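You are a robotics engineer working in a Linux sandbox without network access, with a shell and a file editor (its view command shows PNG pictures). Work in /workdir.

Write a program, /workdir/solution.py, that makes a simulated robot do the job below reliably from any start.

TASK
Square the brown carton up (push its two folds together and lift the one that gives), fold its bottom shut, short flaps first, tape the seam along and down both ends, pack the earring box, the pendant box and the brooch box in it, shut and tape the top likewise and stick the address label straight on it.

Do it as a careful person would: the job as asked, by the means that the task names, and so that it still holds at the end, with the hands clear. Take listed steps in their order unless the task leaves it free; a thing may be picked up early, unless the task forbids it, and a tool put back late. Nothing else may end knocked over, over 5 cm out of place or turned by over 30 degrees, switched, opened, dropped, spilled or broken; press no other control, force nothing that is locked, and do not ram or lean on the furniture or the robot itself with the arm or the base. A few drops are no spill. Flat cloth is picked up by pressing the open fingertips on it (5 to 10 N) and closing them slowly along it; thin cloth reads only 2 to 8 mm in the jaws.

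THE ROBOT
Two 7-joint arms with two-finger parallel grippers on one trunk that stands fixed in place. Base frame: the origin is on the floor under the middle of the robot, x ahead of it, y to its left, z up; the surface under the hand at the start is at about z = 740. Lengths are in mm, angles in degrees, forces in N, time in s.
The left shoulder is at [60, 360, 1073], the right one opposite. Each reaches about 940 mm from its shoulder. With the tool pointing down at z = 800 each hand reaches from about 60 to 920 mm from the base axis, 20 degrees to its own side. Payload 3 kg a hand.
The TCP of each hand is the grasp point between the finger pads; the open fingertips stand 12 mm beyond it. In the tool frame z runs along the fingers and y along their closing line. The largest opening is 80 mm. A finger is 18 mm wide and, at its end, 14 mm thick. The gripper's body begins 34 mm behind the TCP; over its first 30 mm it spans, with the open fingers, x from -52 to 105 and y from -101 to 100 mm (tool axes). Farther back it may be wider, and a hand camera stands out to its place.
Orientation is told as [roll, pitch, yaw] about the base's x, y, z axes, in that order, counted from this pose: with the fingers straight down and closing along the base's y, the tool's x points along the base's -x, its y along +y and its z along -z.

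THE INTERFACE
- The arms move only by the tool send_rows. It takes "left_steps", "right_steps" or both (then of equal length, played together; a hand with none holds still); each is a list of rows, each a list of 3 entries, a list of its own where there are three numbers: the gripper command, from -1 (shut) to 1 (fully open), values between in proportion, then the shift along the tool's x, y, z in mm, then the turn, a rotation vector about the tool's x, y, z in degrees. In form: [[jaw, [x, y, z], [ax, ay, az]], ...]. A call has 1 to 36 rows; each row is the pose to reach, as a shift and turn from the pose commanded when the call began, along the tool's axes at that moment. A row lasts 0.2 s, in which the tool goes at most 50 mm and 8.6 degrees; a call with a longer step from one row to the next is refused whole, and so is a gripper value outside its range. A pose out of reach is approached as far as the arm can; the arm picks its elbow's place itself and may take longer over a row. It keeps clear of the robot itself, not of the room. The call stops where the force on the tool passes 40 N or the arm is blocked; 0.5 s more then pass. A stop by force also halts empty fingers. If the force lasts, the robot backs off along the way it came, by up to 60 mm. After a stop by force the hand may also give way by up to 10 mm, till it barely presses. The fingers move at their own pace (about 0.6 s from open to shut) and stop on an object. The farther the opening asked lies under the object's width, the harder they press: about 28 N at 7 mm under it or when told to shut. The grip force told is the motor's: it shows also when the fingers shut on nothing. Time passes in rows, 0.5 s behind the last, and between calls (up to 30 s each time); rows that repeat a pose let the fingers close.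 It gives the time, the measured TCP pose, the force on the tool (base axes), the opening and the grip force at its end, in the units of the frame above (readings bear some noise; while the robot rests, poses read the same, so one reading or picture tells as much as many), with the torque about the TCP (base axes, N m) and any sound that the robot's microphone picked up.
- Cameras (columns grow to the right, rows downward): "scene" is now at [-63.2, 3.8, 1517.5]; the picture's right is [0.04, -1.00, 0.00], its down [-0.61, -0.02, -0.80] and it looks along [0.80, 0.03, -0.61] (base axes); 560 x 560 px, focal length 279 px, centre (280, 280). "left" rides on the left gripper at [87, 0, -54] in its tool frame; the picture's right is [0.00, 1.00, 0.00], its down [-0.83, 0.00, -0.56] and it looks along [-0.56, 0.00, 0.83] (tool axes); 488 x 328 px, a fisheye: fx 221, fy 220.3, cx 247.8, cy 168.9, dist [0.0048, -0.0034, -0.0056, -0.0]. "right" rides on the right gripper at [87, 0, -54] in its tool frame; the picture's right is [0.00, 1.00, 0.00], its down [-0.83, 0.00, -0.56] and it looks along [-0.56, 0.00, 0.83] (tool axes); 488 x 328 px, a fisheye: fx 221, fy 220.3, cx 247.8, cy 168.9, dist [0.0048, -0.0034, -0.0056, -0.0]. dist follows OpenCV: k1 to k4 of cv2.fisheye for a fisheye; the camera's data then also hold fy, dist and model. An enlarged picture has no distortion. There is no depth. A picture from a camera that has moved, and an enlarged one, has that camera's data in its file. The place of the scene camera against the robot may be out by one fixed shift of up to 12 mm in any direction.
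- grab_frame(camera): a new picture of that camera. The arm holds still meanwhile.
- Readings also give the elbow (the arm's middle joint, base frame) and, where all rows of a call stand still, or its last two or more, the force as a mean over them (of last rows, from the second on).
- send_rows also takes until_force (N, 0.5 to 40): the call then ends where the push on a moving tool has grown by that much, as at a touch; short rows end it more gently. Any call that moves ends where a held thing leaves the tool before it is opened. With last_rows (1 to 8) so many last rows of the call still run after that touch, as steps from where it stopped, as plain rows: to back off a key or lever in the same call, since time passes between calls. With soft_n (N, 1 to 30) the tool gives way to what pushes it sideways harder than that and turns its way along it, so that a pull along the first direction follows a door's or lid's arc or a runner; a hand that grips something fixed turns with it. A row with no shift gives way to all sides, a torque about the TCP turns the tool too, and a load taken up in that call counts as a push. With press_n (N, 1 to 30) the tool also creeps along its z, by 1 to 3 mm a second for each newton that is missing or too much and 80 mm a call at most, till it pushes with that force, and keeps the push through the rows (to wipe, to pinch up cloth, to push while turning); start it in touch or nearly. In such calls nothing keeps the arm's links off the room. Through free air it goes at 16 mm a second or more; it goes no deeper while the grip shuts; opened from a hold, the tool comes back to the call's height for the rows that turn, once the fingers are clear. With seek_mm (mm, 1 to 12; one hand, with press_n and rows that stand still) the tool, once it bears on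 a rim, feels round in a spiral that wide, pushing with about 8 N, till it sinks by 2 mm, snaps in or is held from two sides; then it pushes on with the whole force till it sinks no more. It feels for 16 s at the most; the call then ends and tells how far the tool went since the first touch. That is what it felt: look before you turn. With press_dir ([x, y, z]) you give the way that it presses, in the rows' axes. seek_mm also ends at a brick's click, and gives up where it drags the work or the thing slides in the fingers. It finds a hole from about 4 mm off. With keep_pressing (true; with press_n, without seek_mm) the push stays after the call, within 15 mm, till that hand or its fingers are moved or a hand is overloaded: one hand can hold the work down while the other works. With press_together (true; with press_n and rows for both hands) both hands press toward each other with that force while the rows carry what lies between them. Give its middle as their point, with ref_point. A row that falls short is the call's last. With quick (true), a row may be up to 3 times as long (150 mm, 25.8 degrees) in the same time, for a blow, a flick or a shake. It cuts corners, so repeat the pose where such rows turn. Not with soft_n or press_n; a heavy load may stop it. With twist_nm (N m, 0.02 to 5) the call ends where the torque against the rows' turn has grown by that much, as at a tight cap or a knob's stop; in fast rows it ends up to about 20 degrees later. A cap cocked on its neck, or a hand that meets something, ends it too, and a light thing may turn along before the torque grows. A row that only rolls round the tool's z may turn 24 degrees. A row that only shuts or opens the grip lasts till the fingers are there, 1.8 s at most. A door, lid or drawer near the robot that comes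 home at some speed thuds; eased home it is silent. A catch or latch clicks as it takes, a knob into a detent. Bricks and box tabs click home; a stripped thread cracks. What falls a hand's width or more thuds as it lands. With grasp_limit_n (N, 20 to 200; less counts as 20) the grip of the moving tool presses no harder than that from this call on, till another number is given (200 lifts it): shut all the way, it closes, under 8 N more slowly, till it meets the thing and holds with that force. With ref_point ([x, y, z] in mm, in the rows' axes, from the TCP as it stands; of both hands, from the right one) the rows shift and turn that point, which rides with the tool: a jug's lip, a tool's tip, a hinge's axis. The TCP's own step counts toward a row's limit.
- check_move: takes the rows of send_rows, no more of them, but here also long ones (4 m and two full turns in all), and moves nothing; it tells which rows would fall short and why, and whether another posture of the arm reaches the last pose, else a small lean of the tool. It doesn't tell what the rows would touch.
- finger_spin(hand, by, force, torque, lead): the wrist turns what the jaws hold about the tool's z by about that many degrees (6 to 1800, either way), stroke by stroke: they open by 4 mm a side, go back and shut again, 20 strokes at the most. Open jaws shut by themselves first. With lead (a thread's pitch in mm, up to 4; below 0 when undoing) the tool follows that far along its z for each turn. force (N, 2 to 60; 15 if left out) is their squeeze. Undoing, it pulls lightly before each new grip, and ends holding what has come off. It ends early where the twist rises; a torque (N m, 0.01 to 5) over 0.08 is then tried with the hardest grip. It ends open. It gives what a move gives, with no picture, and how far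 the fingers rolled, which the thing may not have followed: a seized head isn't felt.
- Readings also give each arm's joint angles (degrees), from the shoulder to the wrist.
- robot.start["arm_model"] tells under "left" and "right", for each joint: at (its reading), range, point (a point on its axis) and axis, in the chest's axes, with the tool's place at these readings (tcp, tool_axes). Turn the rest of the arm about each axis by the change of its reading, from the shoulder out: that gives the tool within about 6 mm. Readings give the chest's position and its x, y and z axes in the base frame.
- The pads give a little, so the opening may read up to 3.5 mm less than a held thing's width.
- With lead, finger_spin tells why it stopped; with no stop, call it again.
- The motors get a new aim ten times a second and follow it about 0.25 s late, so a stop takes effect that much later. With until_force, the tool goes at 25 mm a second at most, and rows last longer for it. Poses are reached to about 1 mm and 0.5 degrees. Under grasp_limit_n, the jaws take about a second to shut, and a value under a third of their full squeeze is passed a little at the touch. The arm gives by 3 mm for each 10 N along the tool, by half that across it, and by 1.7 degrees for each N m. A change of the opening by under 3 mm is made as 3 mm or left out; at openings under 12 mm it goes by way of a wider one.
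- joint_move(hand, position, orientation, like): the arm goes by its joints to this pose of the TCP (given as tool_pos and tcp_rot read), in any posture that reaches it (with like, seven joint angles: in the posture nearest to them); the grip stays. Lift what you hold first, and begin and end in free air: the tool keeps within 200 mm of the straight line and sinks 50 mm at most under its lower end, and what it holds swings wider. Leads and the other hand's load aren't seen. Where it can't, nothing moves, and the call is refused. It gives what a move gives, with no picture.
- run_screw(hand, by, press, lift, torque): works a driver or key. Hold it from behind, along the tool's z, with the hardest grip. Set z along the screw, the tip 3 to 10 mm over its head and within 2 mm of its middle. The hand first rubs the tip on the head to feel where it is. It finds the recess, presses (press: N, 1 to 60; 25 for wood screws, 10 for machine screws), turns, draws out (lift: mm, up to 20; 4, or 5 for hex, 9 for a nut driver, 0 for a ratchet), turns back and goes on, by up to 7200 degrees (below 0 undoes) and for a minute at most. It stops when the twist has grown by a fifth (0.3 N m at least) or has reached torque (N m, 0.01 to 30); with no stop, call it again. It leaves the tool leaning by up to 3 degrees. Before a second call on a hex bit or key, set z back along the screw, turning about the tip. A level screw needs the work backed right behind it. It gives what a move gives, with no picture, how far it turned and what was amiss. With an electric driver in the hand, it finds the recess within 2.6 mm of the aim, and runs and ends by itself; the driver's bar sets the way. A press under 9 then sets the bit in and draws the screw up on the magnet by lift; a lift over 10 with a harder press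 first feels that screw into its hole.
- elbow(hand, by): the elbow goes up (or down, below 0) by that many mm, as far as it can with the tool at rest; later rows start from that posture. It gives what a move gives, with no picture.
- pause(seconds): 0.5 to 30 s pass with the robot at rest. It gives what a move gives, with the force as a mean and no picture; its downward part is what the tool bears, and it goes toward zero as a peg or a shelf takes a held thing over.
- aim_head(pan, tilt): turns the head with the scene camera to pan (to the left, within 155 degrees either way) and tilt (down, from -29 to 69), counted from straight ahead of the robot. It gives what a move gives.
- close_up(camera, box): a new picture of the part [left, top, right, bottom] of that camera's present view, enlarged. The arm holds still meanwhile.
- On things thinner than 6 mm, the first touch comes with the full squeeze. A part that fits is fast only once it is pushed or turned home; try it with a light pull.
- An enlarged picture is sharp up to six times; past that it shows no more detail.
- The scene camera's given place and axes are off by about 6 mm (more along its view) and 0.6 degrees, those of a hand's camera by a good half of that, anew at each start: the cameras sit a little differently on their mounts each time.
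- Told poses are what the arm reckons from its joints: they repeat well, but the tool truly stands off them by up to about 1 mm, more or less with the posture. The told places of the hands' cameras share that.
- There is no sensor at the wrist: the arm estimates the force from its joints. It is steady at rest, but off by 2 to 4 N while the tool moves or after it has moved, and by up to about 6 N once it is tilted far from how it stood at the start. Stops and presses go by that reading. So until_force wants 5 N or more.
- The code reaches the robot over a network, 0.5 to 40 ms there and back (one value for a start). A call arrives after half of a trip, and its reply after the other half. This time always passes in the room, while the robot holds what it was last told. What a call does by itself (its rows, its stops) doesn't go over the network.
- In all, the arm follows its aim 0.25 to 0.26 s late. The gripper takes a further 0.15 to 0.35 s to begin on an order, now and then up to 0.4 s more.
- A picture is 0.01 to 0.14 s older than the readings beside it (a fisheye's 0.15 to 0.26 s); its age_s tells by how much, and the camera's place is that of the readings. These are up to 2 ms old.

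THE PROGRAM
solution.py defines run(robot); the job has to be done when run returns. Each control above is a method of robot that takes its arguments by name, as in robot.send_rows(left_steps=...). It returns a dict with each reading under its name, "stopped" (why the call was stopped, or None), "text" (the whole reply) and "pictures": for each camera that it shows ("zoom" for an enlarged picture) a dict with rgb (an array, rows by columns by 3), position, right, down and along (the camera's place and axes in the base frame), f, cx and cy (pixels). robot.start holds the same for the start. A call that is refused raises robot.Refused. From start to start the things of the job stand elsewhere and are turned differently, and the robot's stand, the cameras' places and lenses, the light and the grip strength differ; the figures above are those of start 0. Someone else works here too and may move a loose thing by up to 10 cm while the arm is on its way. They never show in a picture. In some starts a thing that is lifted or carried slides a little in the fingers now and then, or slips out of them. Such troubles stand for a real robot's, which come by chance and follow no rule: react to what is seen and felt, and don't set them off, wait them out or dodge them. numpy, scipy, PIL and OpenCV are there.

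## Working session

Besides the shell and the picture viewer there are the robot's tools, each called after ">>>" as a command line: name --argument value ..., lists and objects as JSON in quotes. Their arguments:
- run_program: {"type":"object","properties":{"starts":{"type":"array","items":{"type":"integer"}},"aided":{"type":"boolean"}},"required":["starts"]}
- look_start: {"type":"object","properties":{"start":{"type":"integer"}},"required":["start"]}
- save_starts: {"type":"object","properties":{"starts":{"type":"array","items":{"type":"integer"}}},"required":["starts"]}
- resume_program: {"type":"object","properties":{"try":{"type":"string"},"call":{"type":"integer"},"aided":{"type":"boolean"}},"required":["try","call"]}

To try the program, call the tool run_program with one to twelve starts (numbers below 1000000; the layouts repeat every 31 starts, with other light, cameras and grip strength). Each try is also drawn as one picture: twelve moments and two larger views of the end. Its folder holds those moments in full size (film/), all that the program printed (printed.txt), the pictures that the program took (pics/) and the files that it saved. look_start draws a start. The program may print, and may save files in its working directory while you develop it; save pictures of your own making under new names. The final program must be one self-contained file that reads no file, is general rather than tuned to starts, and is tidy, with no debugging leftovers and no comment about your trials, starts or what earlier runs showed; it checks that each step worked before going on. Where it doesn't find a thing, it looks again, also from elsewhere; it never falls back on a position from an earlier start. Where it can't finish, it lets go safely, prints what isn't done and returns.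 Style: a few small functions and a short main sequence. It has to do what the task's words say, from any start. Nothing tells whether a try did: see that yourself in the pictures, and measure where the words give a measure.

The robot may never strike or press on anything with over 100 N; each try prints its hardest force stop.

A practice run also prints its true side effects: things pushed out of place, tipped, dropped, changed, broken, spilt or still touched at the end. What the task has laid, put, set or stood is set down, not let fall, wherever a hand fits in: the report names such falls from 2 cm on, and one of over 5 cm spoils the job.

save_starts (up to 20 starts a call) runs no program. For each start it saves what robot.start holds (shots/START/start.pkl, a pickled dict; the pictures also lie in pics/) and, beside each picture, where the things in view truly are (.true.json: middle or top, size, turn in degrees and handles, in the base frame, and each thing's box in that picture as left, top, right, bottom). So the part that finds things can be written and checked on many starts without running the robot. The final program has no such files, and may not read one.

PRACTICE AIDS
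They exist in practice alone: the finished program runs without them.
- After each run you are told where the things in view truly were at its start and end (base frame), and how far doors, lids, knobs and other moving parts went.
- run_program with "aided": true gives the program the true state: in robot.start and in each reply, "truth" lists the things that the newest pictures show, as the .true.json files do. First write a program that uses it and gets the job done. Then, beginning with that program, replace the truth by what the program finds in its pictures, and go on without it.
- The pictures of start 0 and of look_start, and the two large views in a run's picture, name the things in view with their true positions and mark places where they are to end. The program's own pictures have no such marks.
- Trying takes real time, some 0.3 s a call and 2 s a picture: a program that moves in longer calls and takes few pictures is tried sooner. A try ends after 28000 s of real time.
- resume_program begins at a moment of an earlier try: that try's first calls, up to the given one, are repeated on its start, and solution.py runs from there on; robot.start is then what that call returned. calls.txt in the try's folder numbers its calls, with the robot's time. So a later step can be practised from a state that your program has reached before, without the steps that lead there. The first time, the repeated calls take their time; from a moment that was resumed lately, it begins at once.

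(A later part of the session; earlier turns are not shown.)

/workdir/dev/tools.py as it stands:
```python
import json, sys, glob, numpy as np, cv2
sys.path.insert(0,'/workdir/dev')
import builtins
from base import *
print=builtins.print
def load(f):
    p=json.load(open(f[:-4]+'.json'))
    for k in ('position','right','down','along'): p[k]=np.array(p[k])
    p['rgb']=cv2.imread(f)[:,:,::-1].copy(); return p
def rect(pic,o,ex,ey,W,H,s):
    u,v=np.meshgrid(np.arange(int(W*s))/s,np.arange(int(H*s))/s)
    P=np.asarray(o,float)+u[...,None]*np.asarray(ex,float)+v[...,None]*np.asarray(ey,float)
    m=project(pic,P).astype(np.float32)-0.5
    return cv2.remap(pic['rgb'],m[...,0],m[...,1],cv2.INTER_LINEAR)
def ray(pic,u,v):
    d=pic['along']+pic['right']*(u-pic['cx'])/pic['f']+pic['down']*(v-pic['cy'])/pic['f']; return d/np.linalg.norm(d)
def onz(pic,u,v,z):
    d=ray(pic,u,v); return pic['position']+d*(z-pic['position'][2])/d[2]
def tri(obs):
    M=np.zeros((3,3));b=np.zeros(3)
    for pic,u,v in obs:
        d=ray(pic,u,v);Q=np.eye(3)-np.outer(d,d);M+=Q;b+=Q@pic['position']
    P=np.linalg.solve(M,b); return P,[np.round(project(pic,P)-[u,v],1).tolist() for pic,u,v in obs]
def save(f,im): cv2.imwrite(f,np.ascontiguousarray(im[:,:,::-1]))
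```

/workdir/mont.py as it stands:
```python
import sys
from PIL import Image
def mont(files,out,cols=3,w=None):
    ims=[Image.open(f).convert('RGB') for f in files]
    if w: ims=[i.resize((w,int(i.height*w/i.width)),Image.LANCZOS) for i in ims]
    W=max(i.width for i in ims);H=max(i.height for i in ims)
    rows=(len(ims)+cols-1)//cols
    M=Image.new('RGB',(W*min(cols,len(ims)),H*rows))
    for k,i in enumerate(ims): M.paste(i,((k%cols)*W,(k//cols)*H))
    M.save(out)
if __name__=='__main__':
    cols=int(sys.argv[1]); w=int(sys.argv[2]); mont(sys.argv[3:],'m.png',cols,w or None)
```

```bash
cd /workdir && cut -c1-200 runs/020_start21/log.txt | sed -n 10,40p; tail -14 runs/023_start21/log.txt | cut -c1-200;  sed -n 15,24p runs/023_start21/log.txt | cut -c1-200
```

```text
100 l [645.6 -55.4 897.3] F [-0.2  0.2  0.3] r [ 639.4 -268.9  896.5] F [0.3 1.1 1.7] Lb=95 Lw=88 Rb=97 Rw=88 [([566, -158, 866], -92.0, 90)]
80 l [646.1 -52.1 908.6] F [-0.2  0.9  0.6] r [ 638.5 -272.   907.9] F [ 0.4 -1.2  1. ] Lb=76 Lw=88 Rb=79 Rw=88 [([566, -158, 866], -92.0, 90)]
60 l [645.9 -46.9 917.9] F [ 0.3  0.7 -0.7] r [ 638.5 -278.5  917. ] F [-0.2 -1.1  1.2] Lb=63 Lw=88 Rb=65 Rw=88 [([566, -158, 866], -92.0, 90)]
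45 l [646.4 -40.8 923.2] F [ 0.5 -0.3 -1. ] r [ 638.1 -284.2  921.5] F [ 0.2 -0.5  0.5] Lb=63 Lw=88 Rb=65 Rw=88 [([566, -158, 866], -92.0, 90)]
free l [648.5  19.7 983.7] F [ 0.9 -0.3 -1.3] r [ 636.6 -324.2 1012.3] F [ 1.  -0.5  0.4] Lb=63 Lw=88 Rb=65 Rw=88 [([566, -158, 866], -92.0, 90)]
press l [564.8 -99.  996. ] F [-1.3 -0.2 -3.2] r [ 642.9 -162.4  929. ] F [-1.4 -0.1  4.8] Bb=-3 Lb=91 Lw=87 Rb=91 Rw=87 [([569, -153, 866], -92.0, 90)]
 l [564.8, -99.0, 996.0] [48.1, -0.1, -92.3] F [-1.3, -0.2, -3.2] T [-0.35, -0.3, 0.22] w 72.4 0.0 q [23, 20, 23, 112, -81, 37, 16]
 r [642.9, -162.4, 929.0] [0.2, 24.7, -2.3] F [-1.4, -0.1, 4.8] T [0.13, -0.46, -0.01] w 79.6 0.0 q [10, 34, 6, 87, 4, 81, 18]
0 l [ 579.7  -99.7 1001.6] F [-1.6 -0.3 -2.4] r [ 642.9 -162.3  928.9] F [-1.3 -0.1  4.4] Bb=-3 Lb=91 Lw=87 Rb=91 Rw=87 [([569, -153, 866], -92.0, 90)]
STOP  arm can: row 1 (row 1: the arm would meet the other arm; short by 4.0 mm and 0.0 degrees)
15 l [ 579.5  -99.8 1001.8] F [-1.6 -0.4 -2.4] r [ 642.9 -162.3  928.9] F [-1.   0.   4.2] Bb=-3 Lb=91 Lw=87 Rb=91 Rw=87 [([569, -153, 866], -92.0, 90)]
STOP  arm can: row 1 (row 1: the arm would meet the other arm; short by 6.0 mm and 0.0 degrees)
30 l [ 579.5  -99.8 1001.8] F [-1.7 -0.4 -2.3] r [ 642.9 -162.3  928.9] F [-1.1  0.   4.2] Bb=-3 Lb=91 Lw=87 Rb=91 Rw=87 [([569, -153, 866], -92.0, 90)]
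STOP  arm can: row 1 (row 1: the arm would meet the other arm; short by 6.0 mm and 0.0 degrees)
45 l [ 579.5  -99.8 1001.8] F [-1.7 -0.3 -2.5] r [ 642.9 -162.3  928.9] F [-1.1 -0.1  4.2] Bb=-3 Lb=91 Lw=87 Rb=91 Rw=87 [([569, -153, 866], -92.0, 90)]
STOP  arm can: row 1 (row 1: the arm would meet the other arm; short by 5.0 mm and 0.0 degrees)
55 l [ 580.7  -99.6 1001.6] F [-1.6 -0.3 -2.4] r [ 642.9 -162.3  928.9] F [-1.  -0.1  4. ] Bb=-3 Lb=91 Lw=87 Rb=91 Rw=87 [([569, -153, 866], -92.0, 90)]
 l [ 580.7  -99.6 1001.6] F [-1.7 -0.2 -2.4] r [ 642.8 -163.4  951.3] F [-0.7 -1.   2.1] Lb=73 Lw=87 Rb=72 Rw=87 [([570, -154, 866], -92.0, 90)]
 l [ 580.8  -99.7 1001.5] F [-1.1 -0.9 -2. ] r [ 643.1 -163.2 1041.6] F [-1.5 -0.6  1.5] Lb=63 Lw=87 Rb=65 Rw=87 [([570, -154, 866], -92.0, 90)]
STOP stopped in row 9 (left hand): the force on the tool passed its limit at 40 N (the readings
70 l [ 621.3 -104.4  984.3] F [-1.  -1.1 -3. ] r [ 648.4 -169.2 1038.8] F [-0.9  0.2  0.8] Lb=63 Lw=87 Rb=65 Rw=87 [([605, -134, 866], -103.0, 90)]
80 l [ 625.9 -106.6  979.4] F [-15.9  -0.6   8.1] r [ 651.4 -172.5 1034.8] F [12.9 -0.2 -8.2] Lb=63 Lw=87 Rb=65 Rw=87 [([609, -134, 866], -103.0, 90)]
93 l [ 627.6 -107.6  974.9] F [-18.8   0.8  14.4] r [ 650.9 -172.9 1031.4] F [ 14.9  -0.9 -14.8] Lb=63 Lw=87 Rb=65 Rw=87 [([611, -134, 866], -104.0, 90)]
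STOP far as the arm can: row 12 (row 12: the arm is stretched; short by 8.0 mm and 4.0 degrees)
STOP stopped in row 4 (right hand): the force on the tool passed its limit at 54 N (the reading
 l [634.4, -101.7, 963.0] [47.4, 0.2, -91.9] F [-0.9, -0.5, -2.8] T [-0.35, -0.35, 0.24] w 72.4 0.1 q [23, 31, 20, 100, -83, 36, 12]
 r [761.7, -232.8, 1002.8] [18.0, 1.7, 81.4] F [-0.7, -0.1, 1.8] T [0.14, -0.08, -0.09] w 10.0 0.1 q [8, 74, 10, 6, -5, 117, -70]
STOP  row 2 (row 2: joint 4 at its end (1 is at the shoulder); short by 8.0 mm and 1.0 degrees)
0 l [ 633.8 -101.8  963.6] F [-0.7 -0.9 -2.4] r [ 759.3 -231.7 1001.9] F [ 0.8 -0.5  5.4] Bb=2 Lb=63 Lw=88 Rb=65 Rw=88 [([614, -132, 866], -105.0, 90)]
STOP  row 1 (row 1: joint 4 at its end (1 is at the shoulder); short by 4.0 mm and 0.0 degrees)
20 l [ 633.6 -101.7  963.6] F [-1.1 -0.8 -2.2] r [ 758.2 -230.8 1001.9] F [0.7 0.  5.8] Bb=2 Lb=63 Lw=88 Rb=65 Rw=88 [([614, -132, 866], -105.0, 90)]
45 l [666.2 -91.8 926.6] F [-0.7 11.9  0.4] r [ 665.5 -268.8  926.6] F [ -0.2 -12.3   2.1] Bb=41 Fb=40 Lb=87 Lw=88 Rb=87 Rw=88 [([633, -255, 866], -3.0, 90)]
60 l [666.7 -99.6 921.3] F [-0.2 11.1  3.5] r [ 666.1 -262.   921.1] F [  0.6 -10.4   4.6] Bb=55 Fb=53 Lb=88 Lw=88 Rb=88 Rw=88 [([634, -255, 866], -2.0, 90)]
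75 l [ 666.4 -105.9  913. ] F [-0.6  7.9  5.1] r [ 665.7 -254.9  912.5] F [ 0.6 -7.9  7. ] Bb=71 Fb=71 Lb=89 Lw=88 Rb=89 Rw=88 [([633, -254, 866], -2.0, 90)]
90 l [ 665.9 -111.1  903.2] F [1.9 3.2 6.3] r [ 665.2 -248.7  902.8] F [ 0.5 -2.7  7.2] Bb=86 Fb=87 Lb=89 Lw=88 Rb=89 Rw=88 [([633, -255, 866], -2.0, 90)]
98 l [ 665.6 -112.7  899.8] F [1.3 4.2 9.6] r [ 665.1 -247.9  900.2] F [-1.  -3.8 13.7] Bb=90 Fb=90 Lb=90 Lw=88 Rb=90 Rw=88 [([633, -255, 866], -2.0, 90)]
left off l [664.2 -90.4 930.9] F [ 0.2  0.4 -0.8] r [ 665.  -246.8  899.9] F [ 0.9 -0.9 15.3] Bb=45 Bt=2 Fb=90 Lb=90 Lw=88 Rb=90 Rw=88 [([633, -254, 866], -2.0, 90)]
 l [ 554.5 -166.3  999.4] F [-1.3  0.  -0.6] r [ 665.  -246.8  899.9] F [ 0.6 -0.3 15.2] Bb=45 Bt=2 Fb=90 Lb=90 Lw=88 Rb=90 Rw=88 [([633, -254, 866], -2.0, 90)]
45 l [ 554.2 -166.1  974.9] F [-1.5 -0.8  1.2] r [ 665.  -246.7  899.9] F [ 0.  -0.8 15.2] Bb=48 Bt=2 Fb=90 Lb=90 Lw=88 Rb=90 Rw=88 [([633, -254, 866], -2.0, 90)]
30 l [ 554.7 -171.8  959.8] F [-2.6  0.1  2.5] r [ 665.  -246.7  900. ] F [ 0.3 -0.6 15.2] Bb=62 Bt=2 Fb=90 Lb=90 Lw=88 Rb=90 Rw=88 [([633, -254, 866], -2.0, 90)]
15 l [ 554.6 -177.3  946.1] F [-1.5 -0.6  3.3] r [ 665.  -246.7  900. ] F [ 0.1 -0.8 15.2] Bb=75 Bt=2 Fb=90 Lb=90 Lw=88 Rb=90 Rw=88 [([633, -254, 866], -2.0, 90)]
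0 l [ 554.5 -180.1  931.4] F [-1.4  0.8  2.7] r [ 665.  -246.9  900. ] F [-0.1 -1.  15.1] Bb=89 Bt=2 Fb=90 Lb=90 Lw=88 Rb=90 Rw=88 [([633, -254, 866], -2.0, 90)]
-6 l [ 554.4 -180.4  930.5] F [-2.6  2.4 10.3] r [ 664.9 -247.3  900. ] F [ 0.5 -1.8 14.6] Bb=90 Bt=1 Fb=90 Lb=90 Lw=88 Rb=90 Rw=88 [([633, -254, 866], -2.0, 90)]
-10 l [ 554.4 -180.9  930.5] F [-3.3  1.7 16.5] r [ 665.  -247.7  899.9] F [ 0.2 -2.8 14.4] Bb=90 Fb=90 Lb=90 Lw=88 Rb=90 Rw=88 [([633, -255, 866], -2.0, 90)]
off l [ 554.4 -182.1  930.4] F [-5.4  1.  16.8] r [ 664.7 -286.   933.8] F [ 0.2 -0.3  0.3] Bb=90 Fb=90 Lb=90 Lw=88 Rb=90 Rw=88 [([633, -256, 866], -2.0, 90)]
0 l [664.4 -59.5 936.7] F [ 0.4  1.5 -2.5] r [ 664.9 -300.4  936.3] F [ 0.6 -1.6  1. ] Lb=84 Lw=87 Rb=86 Rw=87 [([633, -257, 867], 0.0, 90)]
15 l [665.9 -69.9 935.9] F [ 0.6  8.  -1.2] r [ 664.8 -290.1  936.8] F [ 0.6 -7.5  1. ] Bb=12 Fb=11 Lb=84 Lw=88 Rb=86 Rw=88 [([633, -257, 868], -2.0, 90)]
30 l [666.  -81.6 932. ] F [-0.9 10.  -0.5] r [ 665.7 -278.9  933.3] F [ 1.5 -9.7  1.2] Bb=29 Fb=22 Lb=85 Lw=88 Rb=86 Rw=88 [([634, -252, 867], -2.0, 90)]
45 l [666.2 -91.8 926.6] F [-0.7 11.9  0.4] r [ 665.5 -268.8  926.6] F [ -0.2 -12.3   2.1] Bb=41 Fb=40 Lb=87 Lw=88 Rb=87 Rw=88 [([633, -255, 866], -3.0, 90)]
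60 l [666.7 -99.6 921.3] F [-0.2 11.1  3.5] r [ 666.1 -262.   921.1] F [  0.6 -10.4   4.6] Bb=55 Fb=53 Lb=88 Lw=88 Rb=88 Rw=88 [([634, -255, 866], -2.0, 90)]
75 l [ 666.4 -105.9  913. ] F [-0.6  7.9  5.1] r [ 665.7 -254.9  912.5] F [ 0.6 -7.9  7. ] Bb=71 Fb=71 Lb=89 Lw=88 Rb=89 Rw=88 [([633, -254, 866], -2.0, 90)]
90 l [ 665.9 -111.1  903.2] F [1.9 3.2 6.3] r [ 665.2 -248.7  902.8] F [ 0.5 -2.7  7.2] Bb=86 Fb=87 Lb=89 Lw=88 Rb=89 Rw=88 [([633, -255, 866], -2.0, 90)]
98 l [ 665.6 -112.7  899.8] F [1.3 4.2 9.6] r [ 665.1 -247.9  900.2] F [-1.  -3.8 13.7] Bb=90 Fb=90 Lb=90 Lw=88 Rb=90 Rw=88 [([633, -255, 866], -2.0, 90)]
left off l [664.2 -90.4 930.9] F [ 0.2  0.4 -0.8] r [ 665.  -246.8  899.9] F [ 0.9 -0.9 15.3] Bb=45 Bt=2 Fb=90 Lb=90 Lw=88 Rb=90 Rw=88 [([633, -254, 866], -2.0, 90)]
 l [ 554.5 -166.3  999.4] F [-1.3  0.  -0.6] r [ 665.  -246.8  899.9] F [ 0.6 -0.3 15.2] Bb=45 Bt=2 Fb=90 Lb=90 Lw=88 Rb=90 Rw=88 [([633, -254, 866], -2.0, 90)]
```

```bash
cd /workdir
cat > dev/v1.py <<'E'
import sys; sys.path.insert(0,'/workdir/dev')
from tools import *
from PIL import Image
ims=[]
for s in [int(a) for a in sys.argv[1:]]:
    f=glob.glob(f'/workdir/shots/{s}/pics/*scene.png')[0]; p=load(f)
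    im=rect(p,(1100,500,740),(0,-1,0),(-1,0,0),1400,700,0.42)
    cv2.putText(im,str(s),(5,20),0,0.7,(255,0,0),2); ims.append(im)
save('/workdir/m.png',np.vstack([np.hstack(ims[i:i+2]) for i in range(0,len(ims),2)]))
E
python3 dev/v1.py 5 16 19 25 11 9 6 1
```

```text
(no output)
```

View /workdir/m.png

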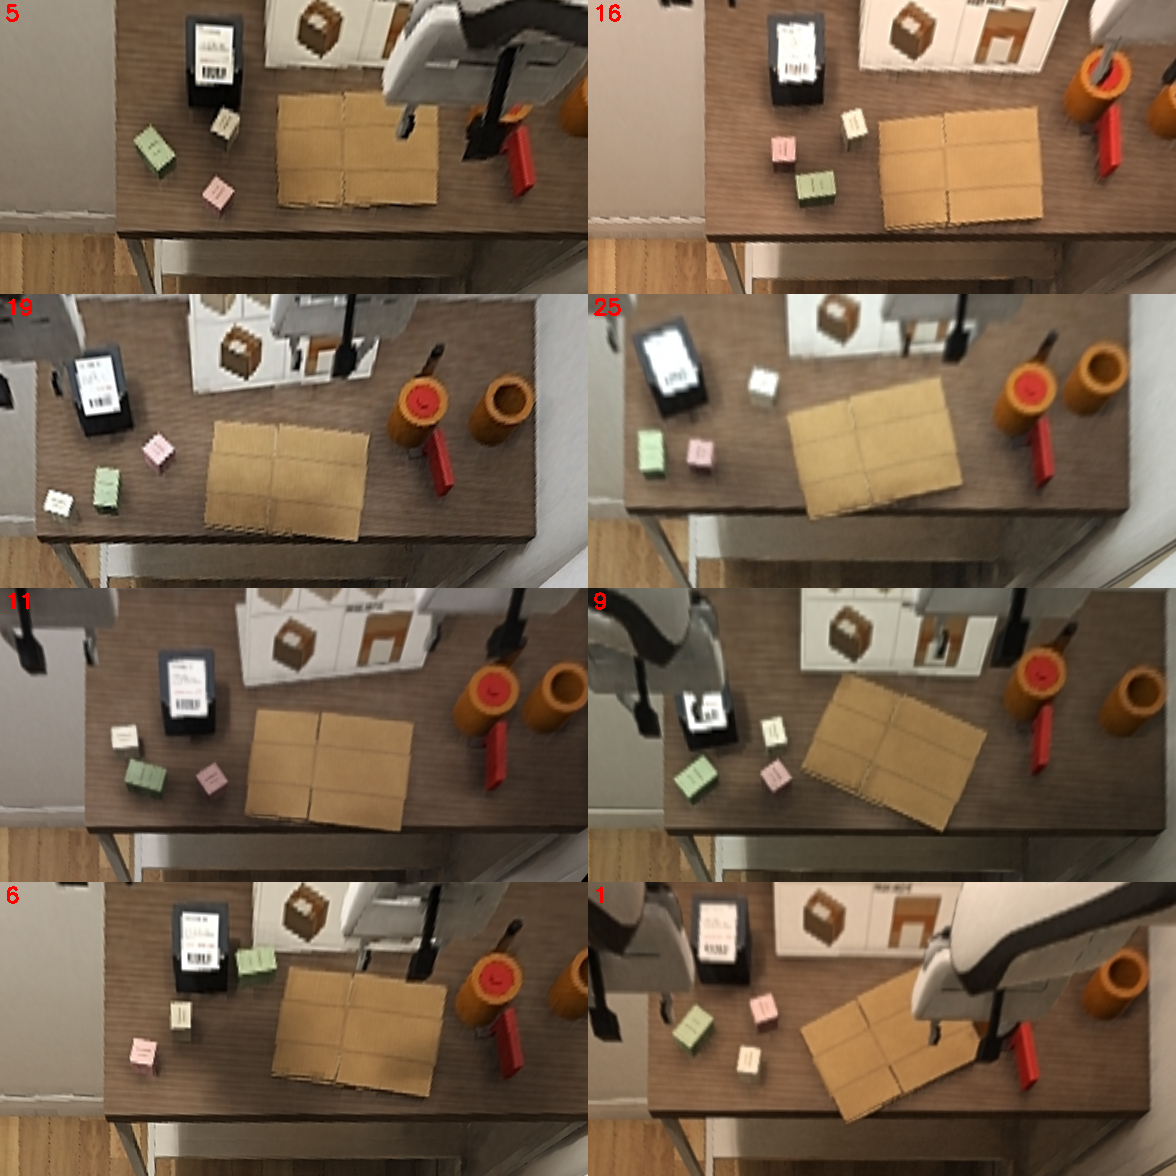

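```bash
cd /workdir && ls && cat dev/base.py && ls dev runs
```

```text
all.png
dev
last.sh
log.txt
m.png
m1.png
mk.sh
mont.py
pics
runs
shots
solution.py
start0
summ.py
z.sh
import numpy as np, cv2
from scipy.spatial.transform import Rotation as Rot
R0 = np.diag([-1., 1., -1.])
A = lambda *v: np.array(v, float)
def unit(v): v = np.asarray(v, float); return v / np.linalg.norm(v)
def rot(axis, deg): return Rot.from_rotvec(unit(axis) * np.radians(deg)).as_matrix()
def rpy2R(r): return Rot.from_euler('xyz', r, degrees=True).as_matrix() @ R0
def R2rpy(R): return Rot.from_matrix(R @ R0).as_euler('xyz', degrees=True)
def frame(z, x=None, y=None):
    z = unit(z)
    if x is not None:
        x = unit(np.asarray(x, float) - np.dot(x, z) * z); y = np.cross(z, x)
    else:
        y = unit(np.asarray(y, float) - np.dot(y, z) * z); x = np.cross(y, z)
    return np.column_stack([x, y, z])
class Bot:
    def __init__(s, robot):
        s.robot = robot; s.r = dict(robot.start); s.jaw = {}; s.cmd = {}
        if 'left_tool_pos' not in s.r: s.take(robot.pause(seconds=0.5))
        for h in ('left', 'right'):
            s.jaw[h] = -1 if s.r[h + '_gripper_force'] > 5 else min(1, s.r[h + '_grip_width'] / 40 - 1)
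            s.cmd[h] = s.pose(h)
    def take(s, r): s.r.update(r); return r
    def pose(s, h): return A(*s.r[h + '_tool_pos']), rpy2R(s.r[h + '_tcp_rot'])
    def force(s, h): return A(*s.r[h + '_contact_force'])
    def rows(s, paths, **kw):
        """paths: hand -> list of (p, R, jaw)"""
        n = max(len(v) for v in paths.values())
        for h in paths: paths[h] = list(paths[h]) + [paths[h][-1]] * (n - len(paths[h]))
        for i in range(0, n, 36):
            a = {}
            for h, path in paths.items():
                p0, Q0 = s.cmd[h]
                a[h + '_steps'] = [[float(j), (Q0.T @ (p - p0)).tolist(), Rot.from_matrix(Q0.T @ Q).as_rotvec(degrees=True).tolist()] for p, Q, j in path[i:i + 36]]
            r = s.take(s.robot.send_rows(**a, **kw))
            if 'out of reach' in r['text'] and not r['stopped']: r['stopped'] = [l for l in r['text'].split('\n') if 'out of reach' in l][0][-90:]
            for h, path in paths.items():
                p, Q, j = path[i:i + 36][-1]; s.jaw[h] = j
                far = np.linalg.norm(s.pose(h)[0] - p) > 6 + np.linalg.norm(s.force(h)) * 0.7
                if far and not r['stopped']: print('FAR', h, s.pose(h)[0] - p, [l for l in r['text'].split('\n') if ': [' not in l][1:])
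                s.cmd[h] = s.pose(h) if (r['stopped'] or 'press_n' in kw) else (p, Q)
            if r['stopped']: print('STOP', r['stopped'][:90]); break
        return r
    def line(s, h, p=None, R=None, jaw=None, v=40, w=8, n=1, start=None):
        p0, Q0 = start[:2] if start else s.cmd[h]
        p = p0 if p is None else np.asarray(p, float); R = Q0 if R is None else R
        jaw = s.jaw[h] if jaw is None else jaw
        rv = Rot.from_matrix(Q0.T @ R).as_rotvec()
        n = max(n, int(np.ceil(max(np.linalg.norm(p - p0) / v, np.degrees(np.linalg.norm(rv)) / w))))
        return [(p0 + (p - p0) * k / n, Q0 @ Rot.from_rotvec(rv * k / n).as_matrix(), jaw) for k in range(1, n + 1)]
    def go(s, h, p=None, R=None, jaw=None, v=40, w=8, n=1, **kw):
        return s.rows({h: s.line(h, p, R, jaw, v, w, n)}, **kw)
    def go2(s, l, r, v=40, w=8, n=1, **kw):
        n = max(n, len(s.line('left', *l, v=v, w=w)), len(s.line('right', *r, v=v, w=w)))
        return s.rows({'left': s.line('left', *l, v=v, w=w, n=n), 'right': s.line('right', *r, v=v, w=w, n=n)}, **kw)
    def jm(s, h, p, R, like=None):
        a = dict(hand=h, position=[float(x) for x in p], orientation=[float(x) for x in R2rpy(R)])
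        if like is not None: a['like'] = [float(x) for x in like]
        r = s.take(s.robot.joint_move(**a)); s.cmd[h] = (np.asarray(p, float), R) if not r['stopped'] else s.pose(h); return r
    def show(s, tag=''):
        for h in ('left', 'right'):
            print(tag, h[0], s.r[h + '_tool_pos'], s.r[h + '_tcp_rot'], 'F', s.r[h + '_contact_force'], 'T', s.r[h + '_ft_torque'], 'w', s.r[h + '_grip_width'], s.r[h + '_gripper_force'], 'q', [int(x) for x in s.r[h + '_joint angles']])
    def truth(s, cam='scene'):
        r = s.robot.grab_frame(camera=cam); T = r['truth']
        T = T['things'] if isinstance(T, dict) else T
        return {t['name']: t for t in T}
    def zoom(s, cam, P, half, pic=None):
        pic = pic or s.robot.grab_frame(camera=cam)['pictures'][cam]
        u, v = project(pic, np.asarray(P, float)); H, W = pic['rgb'].shape[:2]
        hx, hy = half, half * H / W
        u = min(max(u, hx), W - hx); v = min(max(v, hy), H - hy)
        return s.robot.close_up(camera=cam, box=[int(u - hx), int(v - hy), int(u + hx), int(v + hy)])['pictures']['zoom']
def project(pic, P):
    d = np.asarray(P, float) - pic['position']
    x, y, z = d @ np.asarray(pic['right']), d @ np.asarray(pic['down']), d @ np.asarray(pic['along'])
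    if pic.get('model') == 'fisheye':
        r = np.hypot(x, y) + 1e-9; t = np.arctan2(r, z); k = pic['dist']
        td = t * (1 + k[0] * t**2 + k[1] * t**4 + k[2] * t**6 + k[3] * t**8)
        return np.stack([pic['cx'] + pic['f'] * td * x / r, pic['cy'] + pic['fy'] * td * y / r], -1)
    return np.stack([pic['cx'] + pic['f'] * x / z, pic['cy'] + pic.get('fy', pic['f']) * y / z], -1)
CAM = A(87, 0, -54)
def look_pose(target, dirn, dist, xhint):
    """tool pose with camera looking along dirn at target"""
    C = frame(dirn, x=xhint); R = C @ rot([0, 1, 0], 34.3)
    return np.asarray(target, float) - unit(dirn) * dist - R @ CAM, R
_LOG = open('log.txt', 'a')
def print(*a, **k):
    _LOG.write(' '.join(str(x) for x in a) + '\n'); _LOG.flush()
np.set_printoptions(precision=1, suppress=True)
SH = {'bottom': 'b', 'top': 't', 'left': 'L', 'right': 'R', 'front': 'F', 'back': 'B', 'flap': '', 'wall': 'w', 'brown': '', 'carton': ''}
def ang(b, tag='', cam='scene'):
    T = b.truth(cam)
    print(tag, 't', round(b.r['t']), ' '.join(sorted(''.join(SH.get(w, w) for w in n.split()) + '=%d' % t['now'] for n, t in T.items() if 'now' in t)), [([int(x) for x in T[n].get('centre', T[n].get('top'))], T[n]['yaw'], T[n].get('tilt')) for n in ('brown carton', 'brown carton inside') if n in T])
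    return T
def sf(b, tag=''):
    print(tag, *[f"{h[0]} {A(*b.r[h + '_tool_pos'])} F {b.force(h)}" for h in ('left', 'right')], angs(b) if 'truth' in b.r else '')
sin = lambda d: np.sin(np.radians(d)); cos = lambda d: np.cos(np.radians(d))
Z = A(0, 0, 1)
def tr(b):
    T = b.r['truth']; T = T['things'] if isinstance(T, dict) else T
    return {t['name']: t for t in T}
def angs(b):
    T = tr(b)
    return ' '.join(sorted(''.join(SH.get(w, w) for w in n.split()) + '=%d' % t['now'] for n, t in T.items() if 'now' in t and (abs(t['now']) > 1.5) and 'back wall' not in n)) + ' ' + str([([int(x) for x in T[n].get('centre', T[n].get('top'))], T[n]['yaw'], T[n].get('tilt')) for n in ('brown carton',) if n in T])
dev:
base.py
e1.py
e10.py
e11.py
e12.py
e13.py
e14.py
e15.py
e16.py
e17.py
e18.py
e2.py
e3.py
e4.py
e5.py
e6.py
e7.py
e8.py
e9.py
flaps.py
gun.py
k1.py
kin.py
log.txt
tools.py
v1.py
vis0.py

runs:
003_start0
004_start0
005_start7
006_start7
007_start21
008_start21
009_start21
010_start21
011_start21
012_start21
013_start21
014_start21
015_start21
016_start0
017_start0
018_start21
019_start21
020_start21
021_start21
022_start21
023_start21
024_start21
025_start21
026_start21
027_start21
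028_start21
029_start21
030_start21
031_start21
```

```bash
cd /workdir && for f in flaps vis0 gun tools kin; do echo "#### $f"; cat dev/$f.py; done; cat mk.sh last.sh z.sh
```

```text
#### flaps
def fold_pose(hinge,D,cam,beta,r,tilt=45,w=64,finger=1):
    z=D*sin(tilt)-Z*cos(tilt); U=D*cos(tilt)+Z*sin(tilt); n=Z*sin(beta)-D*cos(beta)
    M=hinge+r*(D*sin(beta)+Z*cos(beta))+n*(3.5+6.75*abs(U@n))
    return M-finger*U*(w/2+6.75)-z*12,frame(z,x=cam),w/40-1
#### vis0
def topview(pic, z, x0, x1, y0, y1, s=1.0):
    """picture laid on the plane z; pixel (row, col) = (x0 + row/s, y0 + col/s)"""
    x, y = np.meshgrid(np.arange(x0, x1, 1 / s), np.arange(y0, y1, 1 / s), indexing='ij')
    m = (project(pic, np.stack([x, y, np.full_like(x, z)], -1)) - 0.5).astype(np.float32)
    return cv2.remap(pic['rgb'], m[..., 0], m[..., 1], cv2.INTER_LINEAR).astype(float)
def blobs(mask, x0, y0, s=1.0, least=50):
    n, lab = cv2.connectedComponents(mask.astype(np.uint8))
    out = [np.argwhere(lab == k) / s + [x0, y0] for k in range(1, n)]
    return sorted([p for p in out if len(p) / s / s > least], key=lambda p: -len(p))
def see_gun(pic):
    out = {}
    for key, z in (('handle', 785), ('hub', 798)):
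        im = topview(pic, z, 480, 1020, -800, -330)
        red = (im[..., 0] > 2.3 * im[..., 1]) & (im[..., 0] > 2.0 * im[..., 2]) & (im[..., 0] > 50)
        red = cv2.morphologyEx(red.astype(np.uint8), cv2.MORPH_OPEN, np.ones((5, 5), np.uint8))
        for p in blobs(red, 480, -800, least=600):
            c = p.mean(0); w, v = np.linalg.eigh(np.cov(p.T))
            if (w[1] > 5 * w[0]) == (key == 'handle') and key not in out: out[key] = (c, v[:, 1] * np.sign(v[0, 1]), np.sqrt(w * 12))
    return out
#### gun
def gunpose(roller,T,tilt,gu=-182):
    u=-Z*cos(tilt)-T*sin(tilt); a=np.cross(Z,T)
    w=np.cross(a,u)
    R=frame(-a,x=-u); return roller+u*gu+w*36,R
def rep(b,tag):
    T=tr(b); g=T.get('red tape gun',{})
    print(tag,A(*b.r['right_tool_pos']),'F',b.force('right'),'T',b.r['right_ft_torque'],'w',b.r['right_grip_width'],'| L',b.force('left'),angs(b),[l for l in b.r['text'].split('\n') if 'heard' in l],[n for n in T if 'tape' in n and 'gun' not in n])
#### tools
import json, sys, glob, numpy as np, cv2
sys.path.insert(0,'/workdir/dev')
import builtins
from base import *
print=builtins.print
def load(f):
    p=json.load(open(f[:-4]+'.json'))
    for k in ('position','right','down','along'): p[k]=np.array(p[k])
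    p['rgb']=cv2.imread(f)[:,:,::-1].copy(); return p
def rect(pic,o,ex,ey,W,H,s):
    u,v=np.meshgrid(np.arange(int(W*s))/s,np.arange(int(H*s))/s)
    P=np.asarray(o,float)+u[...,None]*np.asarray(ex,float)+v[...,None]*np.asarray(ey,float)
    m=project(pic,P).astype(np.float32)-0.5
    return cv2.remap(pic['rgb'],m[...,0],m[...,1],cv2.INTER_LINEAR)
def ray(pic,u,v):
    d=pic['along']+pic['right']*(u-pic['cx'])/pic['f']+pic['down']*(v-pic['cy'])/pic['f']; return d/np.linalg.norm(d)
def onz(pic,u,v,z):
    d=ray(pic,u,v); return pic['position']+d*(z-pic['position'][2])/d[2]
def tri(obs):
    M=np.zeros((3,3));b=np.zeros(3)
    for pic,u,v in obs:
        d=ray(pic,u,v);Q=np.eye(3)-np.outer(d,d);M+=Q;b+=Q@pic['position']
    P=np.linalg.solve(M,b); return P,[np.round(project(pic,P)-[u,v],1).tolist() for pic,u,v in obs]
def save(f,im): cv2.imwrite(f,np.ascontiguousarray(im[:,:,::-1]))
#### kin
import pickle, numpy as np
import builtins
from base import *
print=builtins.print
M=pickle.load(open('/workdir/shots/0/start.pkl','rb'))['arm_model']
CH=A(0,0,1073)
def _r(a,t):
    K=np.array([[0,-a[2],a[1]],[a[2],0,-a[0]],[-a[1],a[0],0]]); return np.eye(3)+np.sin(t)*K+(1-np.cos(t))*K@K
def fk(h,q,full=False):
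    m=M[h]; R=np.eye(3); t=CH.copy(); P=[];Ax=[]
    for i in range(7):
        a=unit(m['axis'][i]); c=np.array(m['point'][i]); Q=_r(a,np.radians(q[i]-m['at'][i]))
        P.append(R@c+t); Ax.append(R@a); t=R@(c-Q@c)+t; R=R@Q
    p=R@np.array(m['tcp'])+t; T=R@np.array(m['tool_axes']).T
    return (p,T,np.array(P),np.array(Ax)) if full else (p,T)
def ik(h,p,R,q0,it=80,center=0.3):
    q=np.array(q0,float); rg=np.array(M[h]['range']); mid=rg.mean(1); half=(rg[:,1]-rg[:,0])/2
    for k in range(it):
        pp,T,P,Ax=fk(h,q,True)
        e=np.r_[(p-pp)/300,Rot.from_matrix(R@T.T).as_rotvec()]
        J=np.vstack([np.cross(Ax,pp-P).T/300,Ax.T])
        Ji=J.T@np.linalg.inv(J@J.T+1e-3*np.eye(6))
        g=-center*((q-mid)/half)**7*(k<it-10)
        dq=Ji@e+(np.eye(7)-np.linalg.pinv(J)@J)@g
        dq*=min(1,0.3/ (np.abs(dq).max()+1e-9))
        q=np.clip(q+np.degrees(dq),rg[:,0],rg[:,1])
    pp,T=fk(h,q)
    return q,np.linalg.norm(pp-p)+300*np.linalg.norm(Rot.from_matrix(R@T.T).as_rotvec()),np.minimum(q-rg[:,0],rg[:,1]-q).min()
def sols(h,p,R,n=24,seed=0):
    rs=np.random.RandomState(seed); rg=np.array(M[h]['range']); out=[]
    for k in range(n):
        q0=rs.uniform(rg[:,0],rg[:,1])*A(.3,.5,.3,1,1,1,1)
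        q,e,m=ik(h,p,R,q0)
        if e<2 and abs(q[0])<110 and abs(q[2])<110 and not any(np.abs(q-o[0]).max()<40 for o in out): out.append((q,m))
    return sorted(out,key=lambda o:-o[1])
def track(h,path,q0):
    q=q0;worst=999;err=0;Q=[]
    for i,(p,R) in enumerate(path):
        q,e,m=ik(h,p,R,q,it=80 if i==0 else 30); worst=min(worst,m);err=max(err,e);Q.append(q)
    return np.array(Q),err,worst
if __name__=='__main__':
    print(fk('right',[-9, 11, 12, 135, 94, 76, 71]),rpy2R([-79.4, 51.7, 179.9]))
#!/bin/bash
cat /workdir/dev/base.py "$@" > /workdir/solution.py
#!/bin/bash
d=$(ls -d /workdir/runs/*/ | tail -1); echo $d; cat $d/log.txt | tail -${1:-60}; cat $d/printed.txt | tail -15
#!/bin/bash
# montage of zoom pictures of newest run
d=$(ls -d /workdir/runs/*/ | tail -1); cd /workdir; python3 mont.py ${1:-2} ${2:-560} $(ls $d/pics/*zoom.png | sort -V)
```

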